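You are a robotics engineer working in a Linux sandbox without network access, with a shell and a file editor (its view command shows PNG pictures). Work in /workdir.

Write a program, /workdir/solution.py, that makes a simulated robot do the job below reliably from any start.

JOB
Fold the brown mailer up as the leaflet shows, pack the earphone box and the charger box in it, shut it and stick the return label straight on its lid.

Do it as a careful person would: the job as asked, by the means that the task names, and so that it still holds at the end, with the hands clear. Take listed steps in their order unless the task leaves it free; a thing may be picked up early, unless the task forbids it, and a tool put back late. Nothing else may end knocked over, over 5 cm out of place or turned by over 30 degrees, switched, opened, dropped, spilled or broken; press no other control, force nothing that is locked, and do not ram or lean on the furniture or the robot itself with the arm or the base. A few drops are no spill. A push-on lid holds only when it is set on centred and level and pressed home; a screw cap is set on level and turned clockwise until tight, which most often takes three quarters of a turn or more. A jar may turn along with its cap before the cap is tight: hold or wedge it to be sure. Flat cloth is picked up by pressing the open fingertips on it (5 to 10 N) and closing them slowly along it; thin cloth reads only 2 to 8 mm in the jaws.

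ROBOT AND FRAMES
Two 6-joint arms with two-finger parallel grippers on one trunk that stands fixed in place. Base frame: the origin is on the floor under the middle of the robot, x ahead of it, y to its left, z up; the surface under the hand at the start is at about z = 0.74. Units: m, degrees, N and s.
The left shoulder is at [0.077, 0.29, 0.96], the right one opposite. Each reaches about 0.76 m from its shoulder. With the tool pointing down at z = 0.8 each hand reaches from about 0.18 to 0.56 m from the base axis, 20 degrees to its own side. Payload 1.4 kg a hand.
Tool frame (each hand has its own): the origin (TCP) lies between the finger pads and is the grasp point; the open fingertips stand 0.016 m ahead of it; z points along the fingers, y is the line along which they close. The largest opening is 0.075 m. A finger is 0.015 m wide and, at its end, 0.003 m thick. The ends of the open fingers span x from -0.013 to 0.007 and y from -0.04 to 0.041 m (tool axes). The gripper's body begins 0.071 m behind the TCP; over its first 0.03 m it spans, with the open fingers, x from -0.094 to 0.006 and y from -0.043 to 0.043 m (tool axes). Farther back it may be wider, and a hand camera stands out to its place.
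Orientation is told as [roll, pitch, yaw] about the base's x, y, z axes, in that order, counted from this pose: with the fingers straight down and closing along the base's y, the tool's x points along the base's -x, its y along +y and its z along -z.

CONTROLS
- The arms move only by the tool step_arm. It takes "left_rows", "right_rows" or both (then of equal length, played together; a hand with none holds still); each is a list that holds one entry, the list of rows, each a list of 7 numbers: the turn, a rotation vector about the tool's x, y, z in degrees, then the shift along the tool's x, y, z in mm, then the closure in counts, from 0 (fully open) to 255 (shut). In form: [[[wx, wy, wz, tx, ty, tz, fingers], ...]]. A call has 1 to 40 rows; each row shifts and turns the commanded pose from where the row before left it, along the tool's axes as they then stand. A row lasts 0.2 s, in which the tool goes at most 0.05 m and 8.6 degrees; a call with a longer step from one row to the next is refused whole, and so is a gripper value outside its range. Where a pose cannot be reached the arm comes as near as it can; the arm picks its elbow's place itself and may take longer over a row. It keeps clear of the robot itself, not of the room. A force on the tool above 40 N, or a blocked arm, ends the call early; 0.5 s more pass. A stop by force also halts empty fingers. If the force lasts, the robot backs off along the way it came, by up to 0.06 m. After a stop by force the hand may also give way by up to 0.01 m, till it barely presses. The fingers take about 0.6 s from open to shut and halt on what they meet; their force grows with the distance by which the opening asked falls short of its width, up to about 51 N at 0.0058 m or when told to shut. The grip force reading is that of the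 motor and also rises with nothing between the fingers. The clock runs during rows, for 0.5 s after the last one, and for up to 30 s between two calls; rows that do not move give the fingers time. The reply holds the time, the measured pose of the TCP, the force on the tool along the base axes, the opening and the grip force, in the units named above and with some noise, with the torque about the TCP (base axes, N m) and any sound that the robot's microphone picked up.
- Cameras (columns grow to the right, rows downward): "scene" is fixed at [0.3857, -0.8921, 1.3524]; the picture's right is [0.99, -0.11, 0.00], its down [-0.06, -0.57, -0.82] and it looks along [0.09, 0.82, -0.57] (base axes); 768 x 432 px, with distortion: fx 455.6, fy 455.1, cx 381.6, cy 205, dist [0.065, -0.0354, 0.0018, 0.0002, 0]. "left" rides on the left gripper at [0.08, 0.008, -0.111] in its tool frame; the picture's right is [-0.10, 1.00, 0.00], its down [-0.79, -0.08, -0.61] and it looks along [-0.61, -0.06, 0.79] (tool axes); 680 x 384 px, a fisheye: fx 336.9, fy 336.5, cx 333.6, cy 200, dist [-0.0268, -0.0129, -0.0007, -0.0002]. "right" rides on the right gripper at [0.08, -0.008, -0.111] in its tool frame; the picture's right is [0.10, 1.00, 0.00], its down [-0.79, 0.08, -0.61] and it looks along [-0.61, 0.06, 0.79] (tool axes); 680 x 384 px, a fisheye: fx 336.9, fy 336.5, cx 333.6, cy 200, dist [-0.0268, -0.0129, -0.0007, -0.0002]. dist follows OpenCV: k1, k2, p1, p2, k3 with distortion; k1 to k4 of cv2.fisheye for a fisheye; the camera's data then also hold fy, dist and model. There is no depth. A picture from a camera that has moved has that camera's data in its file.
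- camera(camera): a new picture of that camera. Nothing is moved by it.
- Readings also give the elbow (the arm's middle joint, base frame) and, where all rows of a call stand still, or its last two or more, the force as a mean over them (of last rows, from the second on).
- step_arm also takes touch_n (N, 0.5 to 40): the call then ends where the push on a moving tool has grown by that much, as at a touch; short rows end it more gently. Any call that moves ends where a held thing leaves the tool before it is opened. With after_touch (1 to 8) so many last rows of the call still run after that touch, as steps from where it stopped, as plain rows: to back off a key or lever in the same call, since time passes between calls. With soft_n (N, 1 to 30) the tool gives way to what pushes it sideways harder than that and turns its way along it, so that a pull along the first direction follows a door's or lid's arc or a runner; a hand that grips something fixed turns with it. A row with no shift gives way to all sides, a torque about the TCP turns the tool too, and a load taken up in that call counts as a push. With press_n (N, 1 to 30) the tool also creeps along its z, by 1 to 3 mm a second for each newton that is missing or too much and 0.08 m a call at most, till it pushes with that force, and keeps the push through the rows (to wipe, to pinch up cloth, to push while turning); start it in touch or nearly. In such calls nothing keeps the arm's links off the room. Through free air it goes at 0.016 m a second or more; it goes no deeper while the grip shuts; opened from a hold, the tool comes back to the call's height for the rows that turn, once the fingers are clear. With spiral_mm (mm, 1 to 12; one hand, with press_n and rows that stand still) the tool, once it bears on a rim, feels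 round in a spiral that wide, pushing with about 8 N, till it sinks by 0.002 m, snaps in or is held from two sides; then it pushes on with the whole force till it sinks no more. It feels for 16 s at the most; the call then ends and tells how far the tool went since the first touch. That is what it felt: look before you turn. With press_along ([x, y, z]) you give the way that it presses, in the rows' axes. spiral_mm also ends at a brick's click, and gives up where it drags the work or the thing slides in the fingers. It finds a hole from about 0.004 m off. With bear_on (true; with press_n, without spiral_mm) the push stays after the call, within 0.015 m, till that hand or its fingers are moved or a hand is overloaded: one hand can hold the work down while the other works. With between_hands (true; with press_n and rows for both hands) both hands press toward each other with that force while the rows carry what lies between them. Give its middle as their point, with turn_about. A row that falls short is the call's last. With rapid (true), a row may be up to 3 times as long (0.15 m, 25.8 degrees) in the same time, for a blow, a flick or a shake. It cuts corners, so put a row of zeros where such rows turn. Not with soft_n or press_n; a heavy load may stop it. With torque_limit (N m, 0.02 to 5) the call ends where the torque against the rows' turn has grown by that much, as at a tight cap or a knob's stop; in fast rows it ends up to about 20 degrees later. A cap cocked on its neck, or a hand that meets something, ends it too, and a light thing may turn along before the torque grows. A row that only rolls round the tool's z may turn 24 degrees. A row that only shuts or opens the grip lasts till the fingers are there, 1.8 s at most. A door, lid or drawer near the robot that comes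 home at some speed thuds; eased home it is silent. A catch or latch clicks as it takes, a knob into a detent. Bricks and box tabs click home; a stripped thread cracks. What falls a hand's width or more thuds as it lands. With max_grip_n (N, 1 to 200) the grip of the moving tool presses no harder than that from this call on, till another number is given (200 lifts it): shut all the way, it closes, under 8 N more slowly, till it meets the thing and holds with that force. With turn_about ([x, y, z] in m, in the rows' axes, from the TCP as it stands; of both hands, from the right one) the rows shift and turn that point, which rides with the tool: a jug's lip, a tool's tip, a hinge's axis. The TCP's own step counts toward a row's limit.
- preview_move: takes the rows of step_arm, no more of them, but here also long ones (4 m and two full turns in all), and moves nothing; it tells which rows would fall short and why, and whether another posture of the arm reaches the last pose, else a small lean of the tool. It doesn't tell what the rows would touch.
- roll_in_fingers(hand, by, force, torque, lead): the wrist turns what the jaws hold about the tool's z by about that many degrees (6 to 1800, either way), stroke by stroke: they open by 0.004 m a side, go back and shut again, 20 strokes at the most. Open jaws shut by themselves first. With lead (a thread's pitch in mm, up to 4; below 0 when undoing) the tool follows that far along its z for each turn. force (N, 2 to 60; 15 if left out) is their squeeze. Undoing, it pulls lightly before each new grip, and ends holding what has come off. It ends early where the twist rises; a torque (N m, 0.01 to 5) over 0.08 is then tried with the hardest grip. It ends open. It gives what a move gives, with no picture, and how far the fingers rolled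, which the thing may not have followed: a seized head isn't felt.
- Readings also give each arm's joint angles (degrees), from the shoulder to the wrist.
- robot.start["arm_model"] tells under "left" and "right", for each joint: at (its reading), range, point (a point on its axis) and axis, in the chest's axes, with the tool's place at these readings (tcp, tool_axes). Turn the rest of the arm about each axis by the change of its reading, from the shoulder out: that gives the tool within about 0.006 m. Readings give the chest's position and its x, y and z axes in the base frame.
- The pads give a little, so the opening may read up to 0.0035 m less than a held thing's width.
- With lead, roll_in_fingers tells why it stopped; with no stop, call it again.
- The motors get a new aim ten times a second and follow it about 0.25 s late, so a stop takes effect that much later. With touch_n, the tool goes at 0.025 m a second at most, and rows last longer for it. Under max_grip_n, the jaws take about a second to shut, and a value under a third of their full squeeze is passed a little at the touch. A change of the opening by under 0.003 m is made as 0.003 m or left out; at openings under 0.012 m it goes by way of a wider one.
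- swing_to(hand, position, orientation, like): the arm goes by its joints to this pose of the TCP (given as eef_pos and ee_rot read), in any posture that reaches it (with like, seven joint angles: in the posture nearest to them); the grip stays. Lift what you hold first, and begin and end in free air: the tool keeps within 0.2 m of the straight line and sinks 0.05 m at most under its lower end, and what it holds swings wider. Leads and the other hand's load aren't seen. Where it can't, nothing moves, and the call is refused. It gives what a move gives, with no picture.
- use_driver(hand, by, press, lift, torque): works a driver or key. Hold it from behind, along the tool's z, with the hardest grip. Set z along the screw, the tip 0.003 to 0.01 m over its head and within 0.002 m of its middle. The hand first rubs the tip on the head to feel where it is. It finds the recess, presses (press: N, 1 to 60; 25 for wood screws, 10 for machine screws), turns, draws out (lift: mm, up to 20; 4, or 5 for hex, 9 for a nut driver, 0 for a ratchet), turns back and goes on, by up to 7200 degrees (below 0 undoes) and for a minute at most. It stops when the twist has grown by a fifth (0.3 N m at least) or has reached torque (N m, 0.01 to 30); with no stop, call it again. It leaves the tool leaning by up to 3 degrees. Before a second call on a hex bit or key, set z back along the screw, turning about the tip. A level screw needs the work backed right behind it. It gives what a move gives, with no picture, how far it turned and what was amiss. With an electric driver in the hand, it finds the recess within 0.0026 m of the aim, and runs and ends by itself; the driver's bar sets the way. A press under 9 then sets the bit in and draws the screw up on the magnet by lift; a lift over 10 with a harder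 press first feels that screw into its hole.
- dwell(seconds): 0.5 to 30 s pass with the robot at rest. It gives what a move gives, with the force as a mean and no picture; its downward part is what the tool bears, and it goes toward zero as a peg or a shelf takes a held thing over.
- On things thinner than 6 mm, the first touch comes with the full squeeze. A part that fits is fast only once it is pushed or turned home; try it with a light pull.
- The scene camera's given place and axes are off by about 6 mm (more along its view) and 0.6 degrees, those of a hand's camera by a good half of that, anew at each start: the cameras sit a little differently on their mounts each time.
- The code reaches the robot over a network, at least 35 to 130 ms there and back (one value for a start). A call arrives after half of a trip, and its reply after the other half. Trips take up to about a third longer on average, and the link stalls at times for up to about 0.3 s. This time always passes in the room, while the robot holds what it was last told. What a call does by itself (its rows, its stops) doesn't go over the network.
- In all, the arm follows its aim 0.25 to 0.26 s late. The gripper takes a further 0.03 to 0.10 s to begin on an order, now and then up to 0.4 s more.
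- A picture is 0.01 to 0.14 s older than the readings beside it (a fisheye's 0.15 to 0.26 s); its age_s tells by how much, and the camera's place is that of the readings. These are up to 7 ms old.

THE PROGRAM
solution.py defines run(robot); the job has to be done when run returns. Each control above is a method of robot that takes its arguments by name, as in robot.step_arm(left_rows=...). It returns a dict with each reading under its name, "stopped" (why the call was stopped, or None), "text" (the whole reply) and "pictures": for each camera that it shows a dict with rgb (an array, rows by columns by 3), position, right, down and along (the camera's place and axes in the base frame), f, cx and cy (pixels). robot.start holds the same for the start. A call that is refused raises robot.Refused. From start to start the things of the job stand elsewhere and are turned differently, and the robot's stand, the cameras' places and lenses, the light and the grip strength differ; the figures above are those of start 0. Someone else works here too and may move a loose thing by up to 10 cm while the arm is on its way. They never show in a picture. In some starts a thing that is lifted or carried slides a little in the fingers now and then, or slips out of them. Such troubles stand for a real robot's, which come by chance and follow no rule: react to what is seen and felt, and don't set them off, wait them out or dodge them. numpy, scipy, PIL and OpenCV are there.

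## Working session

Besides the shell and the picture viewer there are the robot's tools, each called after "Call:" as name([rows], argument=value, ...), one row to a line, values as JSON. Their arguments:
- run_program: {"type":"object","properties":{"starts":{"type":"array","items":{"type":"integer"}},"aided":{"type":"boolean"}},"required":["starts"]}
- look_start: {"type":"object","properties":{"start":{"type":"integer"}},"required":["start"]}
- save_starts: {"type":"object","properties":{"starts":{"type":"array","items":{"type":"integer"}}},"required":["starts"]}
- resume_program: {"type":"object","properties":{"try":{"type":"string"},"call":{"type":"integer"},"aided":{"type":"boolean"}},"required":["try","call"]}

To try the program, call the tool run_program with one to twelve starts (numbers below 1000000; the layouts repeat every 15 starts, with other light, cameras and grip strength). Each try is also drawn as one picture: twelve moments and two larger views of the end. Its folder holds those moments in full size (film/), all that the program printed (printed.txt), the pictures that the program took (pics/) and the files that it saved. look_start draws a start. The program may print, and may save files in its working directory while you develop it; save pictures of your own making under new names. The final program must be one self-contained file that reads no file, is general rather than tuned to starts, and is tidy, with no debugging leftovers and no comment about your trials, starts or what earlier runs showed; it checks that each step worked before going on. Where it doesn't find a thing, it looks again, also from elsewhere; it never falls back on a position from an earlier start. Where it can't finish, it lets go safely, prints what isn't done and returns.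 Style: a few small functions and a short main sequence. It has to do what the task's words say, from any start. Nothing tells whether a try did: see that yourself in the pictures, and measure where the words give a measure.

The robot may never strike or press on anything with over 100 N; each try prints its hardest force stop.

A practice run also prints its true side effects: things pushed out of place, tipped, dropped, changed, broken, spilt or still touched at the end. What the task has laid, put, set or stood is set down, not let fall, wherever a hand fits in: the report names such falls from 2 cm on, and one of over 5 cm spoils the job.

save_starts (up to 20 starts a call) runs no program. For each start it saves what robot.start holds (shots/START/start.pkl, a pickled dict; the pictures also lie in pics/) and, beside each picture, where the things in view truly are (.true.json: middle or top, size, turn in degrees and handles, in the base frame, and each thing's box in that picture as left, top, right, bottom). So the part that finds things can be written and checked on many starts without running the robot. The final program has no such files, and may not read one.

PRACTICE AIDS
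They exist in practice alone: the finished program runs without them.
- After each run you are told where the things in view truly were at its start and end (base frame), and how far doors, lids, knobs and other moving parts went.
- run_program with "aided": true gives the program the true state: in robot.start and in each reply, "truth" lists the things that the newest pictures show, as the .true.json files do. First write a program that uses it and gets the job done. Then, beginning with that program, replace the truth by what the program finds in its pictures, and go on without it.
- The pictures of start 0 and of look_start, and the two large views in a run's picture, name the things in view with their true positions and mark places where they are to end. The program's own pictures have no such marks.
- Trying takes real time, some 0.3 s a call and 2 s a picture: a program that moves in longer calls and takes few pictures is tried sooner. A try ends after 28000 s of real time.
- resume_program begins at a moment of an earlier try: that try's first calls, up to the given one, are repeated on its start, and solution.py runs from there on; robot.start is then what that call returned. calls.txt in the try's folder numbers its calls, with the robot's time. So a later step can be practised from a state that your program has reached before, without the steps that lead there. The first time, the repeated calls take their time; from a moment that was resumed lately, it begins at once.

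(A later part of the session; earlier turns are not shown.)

```bash
cd /workdir; wc -l core.py model.py see.py job.py plan.py ops.py main.py dev.py; cat core.py
```

```text
   298 core.py
   139 model.py
   146 see.py
   235 job.py
   348 plan.py
   596 ops.py
    51 main.py
    97 dev.py
  1910 total
import cv2
import numpy as np
from scipy.optimize import least_squares
from scipy.spatial import cKDTree
from scipy.spatial.transform import Rotation

TABLE = 0.74
CARD = 0.003
MM = 0.001
DOWN = np.diag([-1.0, 1.0, -1.0])
FRICTION = np.radians([.25, .68, .55, .35, .42, .36])
STIFFNESS = np.array([80, 80, 80, 10, 10, 10.])
EFFORT = np.array([4, 5, 4, 2, 2, 1.2]) / STIFFNESS
SAG = np.radians([0, .05, .22, .45, .1, .1])
NATURAL = np.array([[0, -1, 0], [-1, 0, 0], [0, 0, -1.]])
OPEN, SHUT = 0, 255


class Failed(Exception):
    pass


class Stopped(Failed):
    pass


# ---------------------------------------------------------------- geometry

def turn(vector):
    return cv2.Rodrigues(np.asarray(vector, float))[0]


def turn_of(R):
    return Rotation.from_matrix(R[:3, :3]).as_rotvec()


def rx(deg):
    return turn([np.radians(deg), 0, 0])


def ry(deg):
    return turn([0, np.radians(deg), 0])


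def rz(deg):
    return turn([0, 0, np.radians(deg)])


def pose(R=np.eye(3), p=(0, 0, 0)):
    M = np.eye(4)
    M[:3, :3], M[:3, 3] = R, p
    return M


def hinged(R, point):
    """A turn about a point that is given in mm."""
    return pose(R, (np.eye(3) - R) @ point * MM)


def inv(M):
    return pose(M[:3, :3].T, -M[:3, :3].T @ M[:3, 3])


def apply(M, points):
    return np.asarray(points, float) @ M[:3, :3].T + M[:3, 3]


def nudge(M, six):
    return M @ pose(turn(six[3:]), six[:3])


def blend(A, B, t):
    return pose(turn(turn_of(B @ inv(A)) * t) @ A[:3, :3], A[:3, 3] + (B[:3, 3] - A[:3, 3]) * t)


def unit(v):
    v = np.asarray(v, float)
    return v / np.linalg.norm(v, axis=-1, keepdims=True)


def frame(columns):
    U, _, V = np.linalg.svd(np.array(columns, float).T)
    return U @ V


def heading(M):
    return np.degrees(np.arctan2(M[1, 0], M[0, 0]))


def wrap(deg, period=360):
    return (deg + period / 2) % period - period / 2


# ---------------------------------------------------------------- arms

def hand_points(opening=60):
    """Points on the gripper, its camera and the wrist, in the tool's frame."""
    finger = [(6, 3, 16), (-6, 3, 16), (6, 7, -2), (-23, 6, -2), (6, 13, -22), (-45, 14, -25), (6, 24, -50), (-100, 6, -50)]
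    rest = [(6, 45, -80), (-47, 45, -80), (-100, 45, -80), (45, 8, -103), (85, 20, -98), (85, 20, -124), (-44, 30, -150), (-14, 15, -210), (-74, 15, -210)]
    return MM * np.array([(x, side * y, z) for x, y, z in [(x, y + opening / 2, z) for x, y, z in finger] + rest for side in (-1, 1)])


class Arm:
    """Kinematics of one arm, with the calibration from read to true joint angles."""

    def __init__(self, start, side):
        model, real = start['arm_model'][side], [0, 1, 3, 4, 5, 6]
        chest = np.array(start['chest position'])
        self.side = side
        self.sign = 1 if side == 'left' else -1
        self.q0 = np.radians(model['at'])[real]
        self.range = np.radians(model['range'])[real]
        self.points = np.array(model['point'])[real] + chest
        self.axes = unit(np.array(model['axis'])[real])
        self.tool = pose(frame(model['tool_axes']), model['tcp'] + chest)
        self.offset = np.zeros(6)
        self.grip, self.unsure = OPEN, False
        self.q = self.q0
        self.read(start)
        self.mount = self.given_mount = inv(self.reading) @ camera_pose(start['pictures'][side])
        self.take_up()

    def chain(self, q):
        M, axes, points = np.eye(4), [], []
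        for axis, point, angle in zip(self.axes, self.points, q - self.q0):
            axes.append(M[:3, :3] @ axis)
            points.append(apply(M, point))
            R = turn(axis * angle)
            M = M @ pose(R, point - R @ point)
        return M @ self.tool, np.array(axes), np.array(points)

    def fk(self, q):
        return self.chain(q)[0]

    def ik(self, M, q, bias=0.0, margin=.025):
        """Joint angles near q for the tool pose M, and the error that is left (m); the place counts before the turn."""
        weight = np.array([1, 1, 1, .05, .05, .05])
        low, high = self.range[:, 0] + bias + margin, self.range[:, 1] + bias - margin
        q = np.clip(q, low, high)
        for _ in range(40):
            F, axes, points = self.chain(q)
            error = np.r_[M[:3, 3] - F[:3, 3], turn_of(M @ inv(F))] * weight
            J = np.vstack([np.cross(axes, F[:3, 3] - points).T, axes.T]) * weight[:, None]
            for _ in range(2):
                step = np.linalg.solve(J.T @ J + (1e-6 + error @ error) * np.eye(6), J.T @ error)
                J[:, (q <= low) & (step < 0) | (q >= high) & (step > 0)] = 0
            if np.abs(step).max() < 5e-5:
                break
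            q = np.clip(q + step * min(1, .5 / np.abs(step).max()), low, high)
        return q, np.linalg.norm(error)

    def bias(self, q):
        """True less read joint angles: the offsets, and the sag under the arm's own weight."""
        F, axes, p = self.chain(q)
        loads = [((p[1] + p[2]) / 2, 14, 2), ((p[2] + p[3]) / 2, 10, 3), (p[4], 4.5, 4), ((2 * p[5] + F[:3, 3]) / 3, 9, 6)]
        torque = sum((np.cross(at - p, [0, 0, -weight]) * axes).sum(1) * (np.arange(6) < n) for at, weight, n in loads)
        return self.offset + SAG * torque

    def read(self, reply):
        R = Rotation.from_euler('xyz', reply[self.side + '_ee_rot'], degrees=True).as_matrix() @ DOWN
        self.reading = pose(R, reply[self.side + '_eef_pos'])
        self.q = self.ik(self.reading, np.radians(reply[self.side + '_joint angles'])[[0, 1, 3, 4, 5, 6]], margin=-.1)[0]
        self.opening = reply[self.side + '_opening']
        self.force = np.array(reply[self.side + '_contact_force'])
        self.torque = np.array(reply[self.side + '_ft_torque'])

    def take_up(self):
        """Goes on from where the arm stands, after its commanded pose was set to that."""
        self.aim, self.wanted = self.reading, self.q
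        self.lead, self.push, self.extra = np.zeros((3, 6))

    def deflection(self, q, wrench, point):
        """How far the joints give under a force and torque at this point of the tool."""
        F, axes, points = self.chain(q)
        return (np.cross(axes, apply(F, point) - points) @ wrench[:3] + axes @ wrench[3:]) / STIFFNESS

    def guess_aim(self):
        """Reckons the commanded pose from the motors' load, after a row fell short."""
        self.aim = self.fk(self.q - self.deflection(self.q, np.r_[self.force, self.torque], (0, 0, 0)))
        self.unsure = True

    @property
    def now(self):
        return self.fk(self.q + self.bias(self.q))

    @property
    def goal(self):
        return self.fk(self.wanted + self.bias(self.wanted))

    def room(self, M):
        """How far (about, in mm) each of these tool poses keeps from the joints' limits, full stretch and the trunk."""
        x, z = M[..., :3, 0], M[..., :3, 2]
        wrist = M[..., :3, 3] - .1663 * z - .044 * x - (*self.points[0, :2], self.points[1, 2])
        way = np.arctan2(wrist[..., 1], wrist[..., 0])
        (x0, x1), (z0, z1) = [(v[..., 0] * np.cos(way) + v[..., 1] * np.sin(way), v[..., 1] * np.cos(way) - v[..., 0] * np.sin(way)) for v in (x, z)]
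        tilt = np.arctan2(z0, z[..., 2])
        out, up = np.hypot(wrist[..., 0], wrist[..., 1]) - .02 - .074 * np.sin(tilt), wrist[..., 2] - .074 * np.cos(tilt)
        bend = np.arccos(np.clip((out ** 2 + up ** 2 - .1333) / .1332, -1, 1))
        q2, q3, q5 = np.arctan2(out, up) - np.arctan2(np.sin(bend), 1.047 + np.cos(bend)), bend + .24, np.arccos(-self.sign * z1)
        q = np.stack([-self.sign * way, q2, q3, wrap(tilt - q2 - q3, 2 * np.pi), q5,
                      np.arctan2(-self.sign * x1, (x0 * np.cos(tilt) - x[..., 2] * np.sin(tilt)) * np.sin(q5))], -1) - self.offset
        joints = np.degrees(np.minimum(q - self.range[:, 0], self.range[:, 1] - q)).min(-1)
        ahead, height = (M[..., i, :3] @ hand_points().T + M[..., i, 3:] for i in (0, 2))
        near = np.array([0, .1, 2.3, .7, 1.57, 0])
        ahead = ahead - max(0, (self.fk(near + self.bias(near)) - self.fk(near))[0, 3])
        trunk = np.maximum(ahead - .178, np.minimum(ahead - .14, height - .87)).min(-1)
        self.parts = q, 2 * (joints - 2), (.511 - np.hypot(out, up)) / MM, trunk / MM  #dev
        return np.minimum(2 * (joints - 2), np.minimum(.511 - np.hypot(out, up), trunk) / MM)

    def advance(self, M, push):
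        """The step of the command that takes the tool to the true pose M, pushing with that force.

        Each joint is led by its friction."""
        bias = self.bias(self.wanted)
        q, self.shortfall = self.ik(M, self.wanted + bias, bias)
        q = q - bias
        self.lead = np.clip(self.lead + 4 * (q - self.wanted), -FRICTION, FRICTION)
        load = self.deflection(q, push, (0, 0, .016))
        aim = self.fk(np.clip(q + self.lead + load + self.extra, self.range[:, 0] + .01, self.range[:, 1] - .01))
        step = inv(self.aim) @ aim
        self.aim, self.wanted, self.push = aim, q, push
        return step

    def rows(self, step, parts):
        poses = [blend(np.eye(4), step, i / parts) for i in range(parts + 1)]
        steps = [inv(A) @ B for A, B in zip(poses, poses[1:])]
        return [[*np.degrees(turn_of(S)).tolist(), *(S[:3, 3] / MM).tolist(), self.grip] for S in steps]


# ---------------------------------------------------------------- cameras

def camera_pose(picture):
    return pose(frame([picture['right'], picture['down'], picture['along']]), picture['position'])


def project(picture, camera, points):
    x, y, z = apply(inv(camera), np.atleast_2d(points)).T
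    k = picture['dist']
    if picture['model'] == 'fisheye':
        r = np.hypot(x, y) + 1e-12
        angle = np.arctan2(r, z)
        a2 = np.minimum(angle, 1.4) ** 2
        scale = angle * (1 + a2 * (k[0] + a2 * (k[1] + a2 * (k[2] + a2 * k[3])))) / r
        x, y = x * scale, y * scale
    else:
        x, y = x / np.maximum(z, 1e-3), y / np.maximum(z, 1e-3)
        r2 = np.minimum(x * x + y * y, 1.5)
        scale = 1 + r2 * (k[0] + r2 * (k[1] + r2 * k[4]))
        x, y = (x * scale + 2 * k[2] * x * y + k[3] * (r2 + 2 * x * x),
                y * scale + 2 * k[3] * x * y + k[2] * (r2 + 2 * y * y))
    return np.c_[picture['f'] * x + picture['cx'], picture['fy'] * y + picture['cy']]


def rays(picture, camera, pixels):
    K = np.array([[picture['f'], 0, picture['cx']], [0, picture['fy'], picture['cy']], [0, 0, 1]])
    undo = cv2.fisheye.undistortPoints if picture['model'] == 'fisheye' else cv2.undistortPoints
    xy = undo(np.asarray(pixels, float).reshape(-1, 1, 2), K, np.array(picture['dist'], float)).reshape(-1, 2)
    return unit(np.c_[xy, np.ones(len(xy))] @ camera[:3, :3].T)


def on_level(picture, camera, pixels, z):
    v = rays(picture, camera, pixels)
    return camera[:3, 3] + v * ((z - camera[2, 3]) / v[:, 2:])


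def sample(image, pixels):
    pixels = pixels.astype(np.float32)
    return cv2.remap(image, pixels[..., 0], pixels[..., 1], cv2.INTER_LINEAR, borderValue=(np.nan,) * 3)


def mount_shift(pictures, arm):
    """How far the hand camera sits from its given place, from where the open fingertips show against a light ground."""
    picture, zoom, tips = pictures[0], 6, []
    greys = np.sort([p['raw'].mean(2, dtype=np.float32) for p in pictures], 0)
    grey = cv2.GaussianBlur(greys[-3:].mean(0), (0, 0), .5)
    for side in (-1, 1):
        u, v = project(picture, arm.given_mount, [.0065, side * .0385, .015])[0].astype(int) - (35, 30)
        patch = cv2.resize(grey[v:v + 70, u:u + 70], None, fx=zoom, fy=zoom, interpolation=cv2.INTER_CUBIC)
        dark = patch < (np.percentile(patch, 3) + np.median(patch)) / 2
        _, labels, stats, _ = cv2.connectedComponentsWithStats(dark.astype(np.uint8))
        rows, columns = np.nonzero(labels == 1 + stats[1:, 4].argmax())
        top = np.array([columns[rows < rows.min() + 3 * zoom].mean(), rows.min()])
        tips.append((top + .5) / zoom - .5 + (u, v))
    a, b = rays(picture, arm.given_mount, tips)
    depth = np.linalg.lstsq(np.c_[-a, b], [0, .0782, 0], rcond=None)[0]
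    return (.0065, 0, .015) - arm.given_mount[:3, 3] - (a * depth[0] + b * depth[1]) / 2


def hidden(picture, arm):
    """The pixels of a hand camera that show its own gripper or lie outside its lens."""
    mask = np.ones(picture['rgb'].shape[:2], np.uint8)
    cv2.circle(mask, (int(picture['cx']), int(picture['cy'])), 355, 0, -1)
    half, outline = arm.opening / 2 / MM, [(6.5, 0, 16), (6.5, 3, 16), (6.5, 27, -50), (-50, 16, -31), (-6, 0, 16), (-100, 0, -50), (6.5, 0, -67)]
    parts = [[(x, side * (half + y), z) for x, y, z in outline] for side in (-1, 1)]
    parts.append([(x, y, z) for x in (-94, 6) for y in (-48, 48) for z in (-60, -80)])
    for part in parts:
        cv2.fillPoly(mask, [cv2.convexHull(project(picture, arm.mount, np.array(part) * MM).astype(np.int32))], 1)
    return cv2.dilate(mask, np.ones((7, 7))) > 0
```

```bash
cd /workdir; cat job.py main.py dev.py
```

```text
import contextlib
import re
from see import *

# ---------------------------------------------------------------- moving and looking
FAST = dict(speed=45, spin=8)
WIDE = dict(slide=(20, 5), reaches=(40, 30, 20, 12, 8, 5, 4, 4))
FREE = np.zeros(6)


class Hand(Arm):
    """An arm that works at the mailer. In the places given to it, +X is the mailer's side that is its own.

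    A waypoint is a pose of the tool with the force and torque that it is to push with there."""

    def __init__(self, start, side):
        super().__init__(start, side)
        self.flip = np.diag([-self.sign, 1, 1.])
        self.box, self.shift = np.eye(4), np.zeros(3)

    def at(self, x, y, z, yaw=0, pitch=0, lean=0, finger=0, push=(0, 0, 0), twist=(0, 0, 0), roll=0, spin=0, box=None):
        """A waypoint: a fingertip at (x, y, z) mm, the wrist pitched toward the camera and leaning outward."""
        R = rx(roll) @ rz(yaw) @ ry(lean) @ rx(pitch) @ rz(spin) @ NATURAL
        p = (np.array([x, y, z]) - R @ (6.5, -finger, 16)) * MM
        torque = np.cross(R @ (6.5, -finger, 0) * MM, push) + twist
        box = self.box if box is None else box
        M, B = pose(self.flip @ R @ np.diag([1, -self.sign, 1]), self.flip @ p), box[:3, :3] @ self.flip
        return box @ M, np.r_[B @ push, -self.sign * B @ torque]

    def over(self, place, z, push=(0, 0, 0), pitch=0):
        """A waypoint z mm over a place on the table, with the tool tilted as far as the reach asks."""
        x, y = place[:2] - self.points[0, :2]
        pitch = max(pitch, np.interp(np.hypot(x, y), [.3, .45, .66], [0, 15, 45]))
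        box = on_table(*place[:2], np.degrees(np.arctan2(y, x)) - 90)
        return self.at(0, 0, z, pitch=pitch, push=self.flip @ box[:3, :3].T @ push, box=box)

    def tip(self, finger=0, M=None):
        M = self.now if M is None else M
        return self.flip @ apply(inv(self.box) @ M, (.0065, self.sign * finger * MM, .016)) / MM

    def route(self, waypoints, speed, spin):
        steps, (A, a) = [], (self.goal, self.push)
        for B, b in waypoints:
            count = int(np.ceil(max(np.linalg.norm(B[:3, 3] - A[:3, 3]) / MM / speed, np.linalg.norm(b - a) / 4,
                                    np.degrees(np.linalg.norm(turn_of(B @ inv(A)))) / spin, 1)))
            steps += [(blend(A, B, t), a + (b - a) * t) for t in np.arange(1, count + 1) / count]
            A, a = B, b
        return steps

    def home(self):
        aside = max(.33, self.sign * self.box[1, 3] + .28)
        return pose(ry(-10) @ DOWN, (.31, self.sign * aside, .97)), FREE

    def stay(self):
        return self.goal, self.push

    def lifted(self, z):
        """The waypoint straight over the present one, with the fingertips at least z mm high."""
        return raised(self.stay(), max(0, z - self.tip()[2]))

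    def shifted(self, x, y, z):
        return pose(p=self.box[:3, :3] @ self.flip @ (x, y, z) * MM) @ self.goal, FREE


def on_table(x, y, yaw):
    return pose(rz(yaw), (x, y, TABLE))


def raised(waypoint, by):
    return pose(p=(0, 0, by * MM)) @ waypoint[0], FREE


def counts(opening):
    return int(round(SHUT * (1 - min(opening, 75) / 75)))


def arc(angle):
    """The unit vectors along and across a panel that is folded by this angle: (outward, up) each."""
    c, s = np.cos(np.radians(angle)), np.sin(np.radians(angle))
    return np.array([c, s]), np.array([-s, c])


def require(condition, trouble):
    if not condition:
        raise Failed(trouble)


class Job:
    """The robot, and what it knows of the table and of the mailer's pose and creases."""

    def __init__(self, robot):
        self.robot, self.site = robot, Site()
        self.hands = self.left, self.right = Hand(robot.start, 'left'), Hand(robot.start, 'right')
        self.white = {name: table_colour(picture) for name, picture in robot.start['pictures'].items()}
        self.box, self.angles, self.done, self.heard, self.carried, self.stops = np.eye(4), {}, set(), '', None, []

    def call(self, name, **arguments):
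        reply = getattr(self.robot, name)(**arguments)
        self.reply = reply  #dev
        self.heard += ''.join(re.findall('heard: .*', reply['text']))
        for hand in self.hands:
            hand.read(reply)
        return reply

    def move(self, paths, speed=30, spin=5., **options):
        """Takes each hand along its waypoints, together."""
        steps = {hand: hand.route(waypoints, speed, spin) for hand, waypoints in paths.items()}
        count, done = max(map(len, steps.values())), 0
        while done < count:
            rows, belongs, before = {hand: [] for hand in steps}, [], [dict(vars(hand)) for hand in self.hands]
            try:
                while done < count and len(belongs) < 34:
                    moves = {hand: hand.advance(*path[min(done, len(path) - 1)]) for hand, path in steps.items()}
                    self.worst = max(self.worst, *(hand.shortfall for hand in steps))  #dev
                    require(all(hand.shortfall < .04 for hand in steps), 'a place is out of reach')
                    parts = 1 + int(max(max(np.linalg.norm(S[:3, 3]) / .048, np.linalg.norm(turn_of(S)) / .145) for S in moves.values()))
                    belongs += [done] * parts
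                    done += 1
                    for hand, S in moves.items():
                        rows[hand] += hand.rows(S, parts)
                reply = self.call('step_arm', **{hand.side + '_rows': [r] for hand, r in rows.items()}, **options)
            except (Failed, self.robot.Refused) as refusal:
                for hand, state in zip(self.hands, before):
                    vars(hand).update(state)
                raise Failed(str(refusal)) from None
            if reply['stopped']:
                for hand in self.hands:
                    steps.setdefault(hand, [hand.stay()])
                    hand.take_up()
                if 'left the tool' not in reply['text']:
                    self.stops += [hand.now for hand in paths]
                    raise Stopped('a move was stopped')
                done = belongs[int(re.search(r'stopped in row (\d+)', reply['text'])[1]) - 1] if 'stopped in row' in reply['text'] else done - 1
            elif 'out of reach' in reply['text']:
                for hand in steps:
                    if hand.side + ' hand out of reach' in reply['text']:
                        hand.guess_aim()

    def go(self, hand, *waypoints, grip=None, **options):
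        if grip is not None:
            hand.grip = grip
        self.move({hand: waypoints}, **options)

    def insist(self, hand, waypoints, holder=None, **options):
        """Goes from waypoint to waypoint; the arms stiffen by as much as they are off their places."""
        if holder:
            holder.extra, holder.wanted = holder.extra + holder.wanted - holder.q, holder.q
        for waypoint in waypoints:
            self.move({hand: [waypoint], **({holder: [holder.stay()]} if holder else {})}, **options)
            for h in filter(None, (hand, holder)):
                h.extra = np.clip(h.extra + .7 * (h.wanted - h.q), -EFFORT, EFFORT)

    def relax(self):
        self.left.extra, self.right.extra = np.zeros((2, 6))

    def swing(self, hand, q):
        """Takes the arm through free air to these joint angles; its commanded pose is then known anew."""
        M = hand.fk(q)
        self.call('swing_to', hand=hand.side, position=M[:3, 3].tolist(), like=np.insert(np.degrees(q), 2, 0).tolist(),
                  orientation=Rotation.from_matrix(M[:3, :3] @ DOWN).as_euler('xyz', degrees=True).tolist())
        hand.take_up()
        hand.aim, hand.wanted, hand.unsure = M, q, False

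    def picture(self, name):
        """A new picture, in colours relative to the table's, with the camera's pose."""
        picture, hand = self.robot.camera(camera=name)['pictures'][name], getattr(self, name, None)
        rgb, camera = picture['rgb'] / self.white[name], camera_pose(picture)
        if hand:
            camera = hand.now @ hand.mount
            rgb[hidden(picture, hand)] = np.nan
        return {**picture, 'raw': picture['rgb'], 'rgb': rgb, 'pose': camera}

    def view(self, hand):
        """A picture from a hand that has come to rest."""
        for _ in range(4):
            before = hand.reading
            self.go(hand, hand.stay())
            if np.linalg.norm((hand.reading - before)[:3, 3]) < 1.5 * MM:
                break
        if not hand.push.any() and not hand.extra.any() and (hand.unsure or np.linalg.norm((hand.now - hand.goal)[:3, 3]) > 9 * MM):
            self.tell(hand, 'DESYNC')  #dev
            with contextlib.suppress(self.robot.Refused):
                self.swing(hand, hand.wanted)
        return self.picture(hand.side)

    def place(self, box):
        """Takes the mailer to lie there, and carries over what each hand had found of its own error."""
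        for hand in self.hands:
            hand.box = box @ inv(self.box) @ hand.box
        self.box = box

    def look(self, hand, loose=None, slide=(2, 1), reaches=(16, 10, 6, 4, 4)):
        """Finds the mailer anew, as this hand has to reach for it, and measures the loose creases.

        Each loose crease comes with the degrees that it may be off, or with the angles about which it may stand."""
        picture, loose = self.view(hand), loose or {}
        choices = {name: angles for name, angles in loose.items() if isinstance(angles, tuple)}
        loose = {**loose, **dict.fromkeys(choices, 8)}

        def fit(box, angles):
            return (box, *track(picture, inv(box) @ picture['pose'], angles, loose, (3, .8), slide, reaches))

        def better(*fits):
            return max(fits, key=lambda f: f[4] * f[5])

        best = fit(self.box, {**self.angles, **{name: angles[0] for name, angles in choices.items()}})
        for name, angles in choices.items():
            best = better(best, *[fit(self.box, {**best[3], name: angle}) for angle in angles[1:]])
        if best[5] < .4 and slide == WIDE['slide']:
            other = fit(find_mailer(picture, best[3], self.box)[1], best[3])
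            self.note('second guess', best[4:], other[4:], other[0][:2, 3] / MM, heading(other[0]))  #dev
            best = other if other[4] > 1.5 * best[4] and other[5] > .4 else best
        box, seen, slid, angles, count, share = best
        self.fit = count, share  #dev
        if count < 40 or share < .28:
            return False
        self.place(box @ slid)
        R, tip = self.box[:3, :3], apply(hand.now, (0, 0, .016))
        hand.box = pose(R, tip - R @ apply(seen @ inv(picture['pose']), tip))
        self.angles = angles
        return True

    def sight(self, hand, *waypoints, loose=None, grip=None):
        """Goes to a place near the mailer and finds the mailer from there; follows it if it has moved."""
        self.go(hand, *waypoints, grip=grip, speed=38, spin=7)
        for _ in range(3):
            local = inv(hand.box) @ hand.goal
            require(self.look(hand, loose, **WIDE), 'the mailer is not to be seen')
            if np.linalg.norm((hand.box @ local - hand.goal)[:3, 3]) < 18 * MM:
                return
            self.go(hand, (hand.box @ local, FREE))

    def outline(self):
        """Points on the mailer's edges as it is now folded, in its own frame."""
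        return carry(self.angles, OWNER, RIM)[::2]
from ops import *

# ---------------------------------------------------------------- the job
STEPS = [('find the blank', calibrate), ('find the other things', survey), ('lay the blank out', lay_out),
         ('crease the back wall', pry, 'back'), ('crease the front wall', pry, 'front'),
         ('stand the front wall up', fold_front), ('stand the back wall up', fold_back),
         ('turn the right ears in', fold_ears, 'right'), ('turn the left ears in', fold_ears, 'left'),
         ('fold the left side', fold_left_side), ('fold the right side', fold_right_side), ('bring the mailer round', bring_round),
         ('pack the earphone box', pack, 'earphone box'), ('pack the charger box', pack, 'charger box'),
         ('fold the flap', fold_flap), ('fold the wings', fold_wings), ('shut the lid', shut_lid),
         ('take the label', take_label), ('stick the label on', stick_label)]


def retreat(job):
    """Sets down what is carried, lets go, and draws the hands back the way their fingers point."""
    job.relax()
    with contextlib.suppress(Failed):
        if job.carried:
            hand, (name, place, grasp) = job.left, job.carried
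            job.go(hand, hand.lifted(100), on_box(hand, place, grasp, 100))
            set_down(job, hand, name, lambda z, down: on_box(hand, place, grasp, z, down))
    job.carried = None
    for hand in job.hands:
        with contextlib.suppress(Failed):
            here = hand.now
            job.go(hand, (here, FREE))
            job.go(hand, (here, FREE), (here, FREE), grip=counts(hand.opening / MM + 14), max_grip_n=200)
            job.go(hand, raised((here @ pose(p=(0, 0, -.07)), FREE), 25), speed=15)
            job.go(hand, hand.lifted(170), hand.home(), grip=OPEN)


def attempt(job, step, *arguments):
    """Does a step, and begins it anew from a safe place if it fails; gives the last trouble, or None."""
    for _ in range(job.tries):  #dev
        try:
            step(job, *arguments)
            return None
        except Failed as failure:
            trouble = str(failure)
            job.failed(trouble)  #dev
            retreat(job)
    return trouble


def run(robot):
    job = Job(robot)
    for number, (what, *step) in enumerate(STEPS):
        trouble = attempt(job, *step)
        if trouble:
            print(f'Stopped, as {trouble}. Not done:', ', '.join(what for what, *_ in STEPS[number:]))
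            return
# development helpers (never part of the final program)
import pickle, os, time, glob, sys, traceback
from main import *
import main
def fmt(): np.set_printoptions(precision=1, suppress=True, linewidth=250)
def things(r): return {t['name']: t for t in r.get('truth', [])}
NAMES={'front wall':'front','back wall':'back','lid':'lid','tuck flap':'flap'}
def short(n):
    n=n.replace('brown mailer ','')
    return NAMES.get(n) or n.replace(' wall top',' top').replace(' wall','').replace('lid wing','wing')
def brief(n): return n.replace('right ','R').replace('left ','L').replace(' ear','e')
LOG=[None]
def log(*a):
    if LOG[0]: return print(*a)
    with open('log.txt','a') as f: print(*a,file=f)
class Dev(Job):
    stops=[]; calls=0; last=0; true={}; truth={}; pic=None; worst=0; tries=3; aided=True; fit=(0,0)
    def call(s, name, **kw):
        s.calls += 1; r = Job.call(s,name,**kw)
        odd = [l[:200] for l in r['text'].split('\n') if not l.startswith(('left_', 'right_', 'chest', 't:','stops so far')) and 'joints allow a turn' not in l and l.strip()]
        if odd: log('  NOTE', s.calls, r['t'], odd)
        s.last=s.calls
        return r
    def picture(s,name):
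        robot=s.robot
        class Tap:
            def camera(**kw):
                s.calls+=1; r=robot.camera(**kw); s.truth=things(r); s.true={**s.true,**{short(n):t['now'] for n,t in s.truth.items() if 'now' in t}}; return r
        s.robot=Tap
        try: s.pic=Job.picture(s,name)
        finally: s.robot=robot
        p={k:v for k,v in s.pic.items() if k not in('rgb','raw')}; h=getattr(s,name,None)
        pickle.dump(dict(p,t=s.reply['t'],white=s.white[name],name=name,truth=s.truth,box=s.box,hbox=h and h.box,angles=dict(s.angles),opening=h and h.opening,mount=h and h.mount,jpg=cv2.imencode('.jpg',s.pic['raw'][...,::-1],[1,95])[1]),open('shot_%04d.pkl'%s.calls,'wb'))
        return s.pic
    def move(s,paths,**kw):
        s.worst=0
        try: Job.move(s,paths,**kw)
        finally:
            if s.worst>.002: log('  IK SHORT',s.calls,round(s.worst*1000,1),[(h.side[0],np.degrees(h.wanted).round()) for h in paths])
    def dump(s,tag):
        robot,pic,r=s.robot,s.pic,s.reply; s.robot=s.pic=s.reply=None
        try:
            for f in ('/workdir/state/%s.pkl' % key(r),'state_%04d.pkl'%s.calls): pickle.dump(s, open(f, 'wb'))
        finally: s.robot,s.pic,s.reply=robot,pic,r
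        log('==',tag,'resume at',s.last,'t',r['t'])
    def failed(s,trouble):
        log('!! FAILED',s.calls,trouble,[f.name+':%d'%f.lineno for f in traceback.extract_tb(sys.exc_info()[2])][1:])
        s.ang('failed',('scene','left','right')); s.dump('failure')
    def note(s,*a): log(' ',s.calls,*a)
    def where(s):
        m=s.truth.get('brown mailer') or s.truth.get('brown mailer inside')
        return 'true %s %s'%(np.array(m['centre'][:2])*1000,m['yaw']) if m else ''
    def whereis(s,name):
        t=s.truth.get('return label' if name=='label' else name)
        return 'is %s yaw %s tilt %s z %s'%(np.array(t['centre'])*1000,t['yaw'],t.get('tilt'),t.get('foot_top_z')) if t else ''
    def look(s,hand,loose=None,**kw):
        old=hand.tip(); ok=Job.look(s,hand,loose,**kw)
        log('look',s.calls,hand.side[0],'' if ok else 'BAD',s.fit[0],'%.2f'%s.fit[1],'d',hand.tip()-old,'box',(s.box[:2,3]*1000).round(),'%.0f'%heading(s.box),s.where(),' '.join('%s %.0f(%s)'%(brief(k),s.angles.get(k,0),'%.0f'%s.true.get(k,-99) if k in map(short,s.truth) else '?') for k in loose or {}))
        import tt; cv2.imwrite('look_%04d.jpg'%s.calls,tt.draw(s.pic,inv(hand.box)@hand.now@hand.mount,s.angles))
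        return ok
    def tell(s, hand, tag='', finger=0):
        log('%-8s' % tag, s.calls, hand.side[0], 'tip', hand.tip(finger), 'goal', hand.tip(finger,hand.goal), 'F', hand.flip@hand.box[:3, :3].T @ hand.force, 'op %.1f' % (hand.opening * 1000))
    def ang(s, tag='', cams=('scene',)):
        if not s.aided: return
        T = {}
        for c in cams: s.picture(c); T.update(s.truth)
        m = T.get('brown mailer', {}); fresh={short(n) for n in T}
        old=getattr(s,'shown',{}); at=(m.get('centre'), m.get('yaw'), m.get('tilt')); log('  ANG', tag, s.calls, at if at!=old.get('at') and m else '', ' '.join('%s=%.0f' % (brief(n), a) for n, a in sorted(s.true.items()) if n in fresh and abs(a-old.get(n,0)) > 1.5)); s.shown={**old,'at':at,**{n:a for n,a in s.true.items() if n in fresh and abs(a-old.get(n,0))>1.5}}
        s.truth=T
        return T
def key(r): return '%.1f_%.4f_%.4f' % (r['t'], r['left_eef_pos'][0], r['right_eef_pos'][1])
def begin(robot,cls=Dev):
    fmt(); cv2.setNumThreads(1)
    if robot.start['t'] == 0: s=cls(robot); s.reply=robot.start
    else:
        me = np.array(key(robot.start).split('_'), float)
        f = min(glob.glob('/workdir/state/*.pkl'), key=lambda f: np.abs((np.array(f.split('/')[-1][:-4].split('_'), float) - me) * [.001, 1, 1]).sum())
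        log('resume', f, me); s = pickle.load(open(f, 'rb')); s.robot = robot; s.left.read(robot.start); s.right.read(robot.start); s.reply=robot.start; s.calls=s.last
    s.aided='truth' in robot.start
    return s
def steps(s,last=None,tries=3):
    s.tries=tries
    for what,*step in STEPS:
        if what not in s.done:
            t0=time.process_time()
            try: trouble=attempt(s,*step)
            except Exception: log(traceback.format_exc()); print('crash in',what); return
            if trouble: log('GAVE UP',what,trouble); print('gave up:',what,trouble); return
            s.done.add(what); s.dump('DONE %s (cpu %.0f)'%(what,time.process_time()-t0))
        if what==last: return
    log('ALL DONE')
def shot(f):
    p=pickle.load(open(f,'rb')); p['raw']=cv2.imdecode(p['jpg'],1)[...,::-1].copy(); p['rgb']=p['raw']/p['white']
    if p['mount'] is not None:
        class A: opening=p['opening']; mount=p['mount']
        p['rgb'][hidden(p,A)]=np.nan
    return p
```

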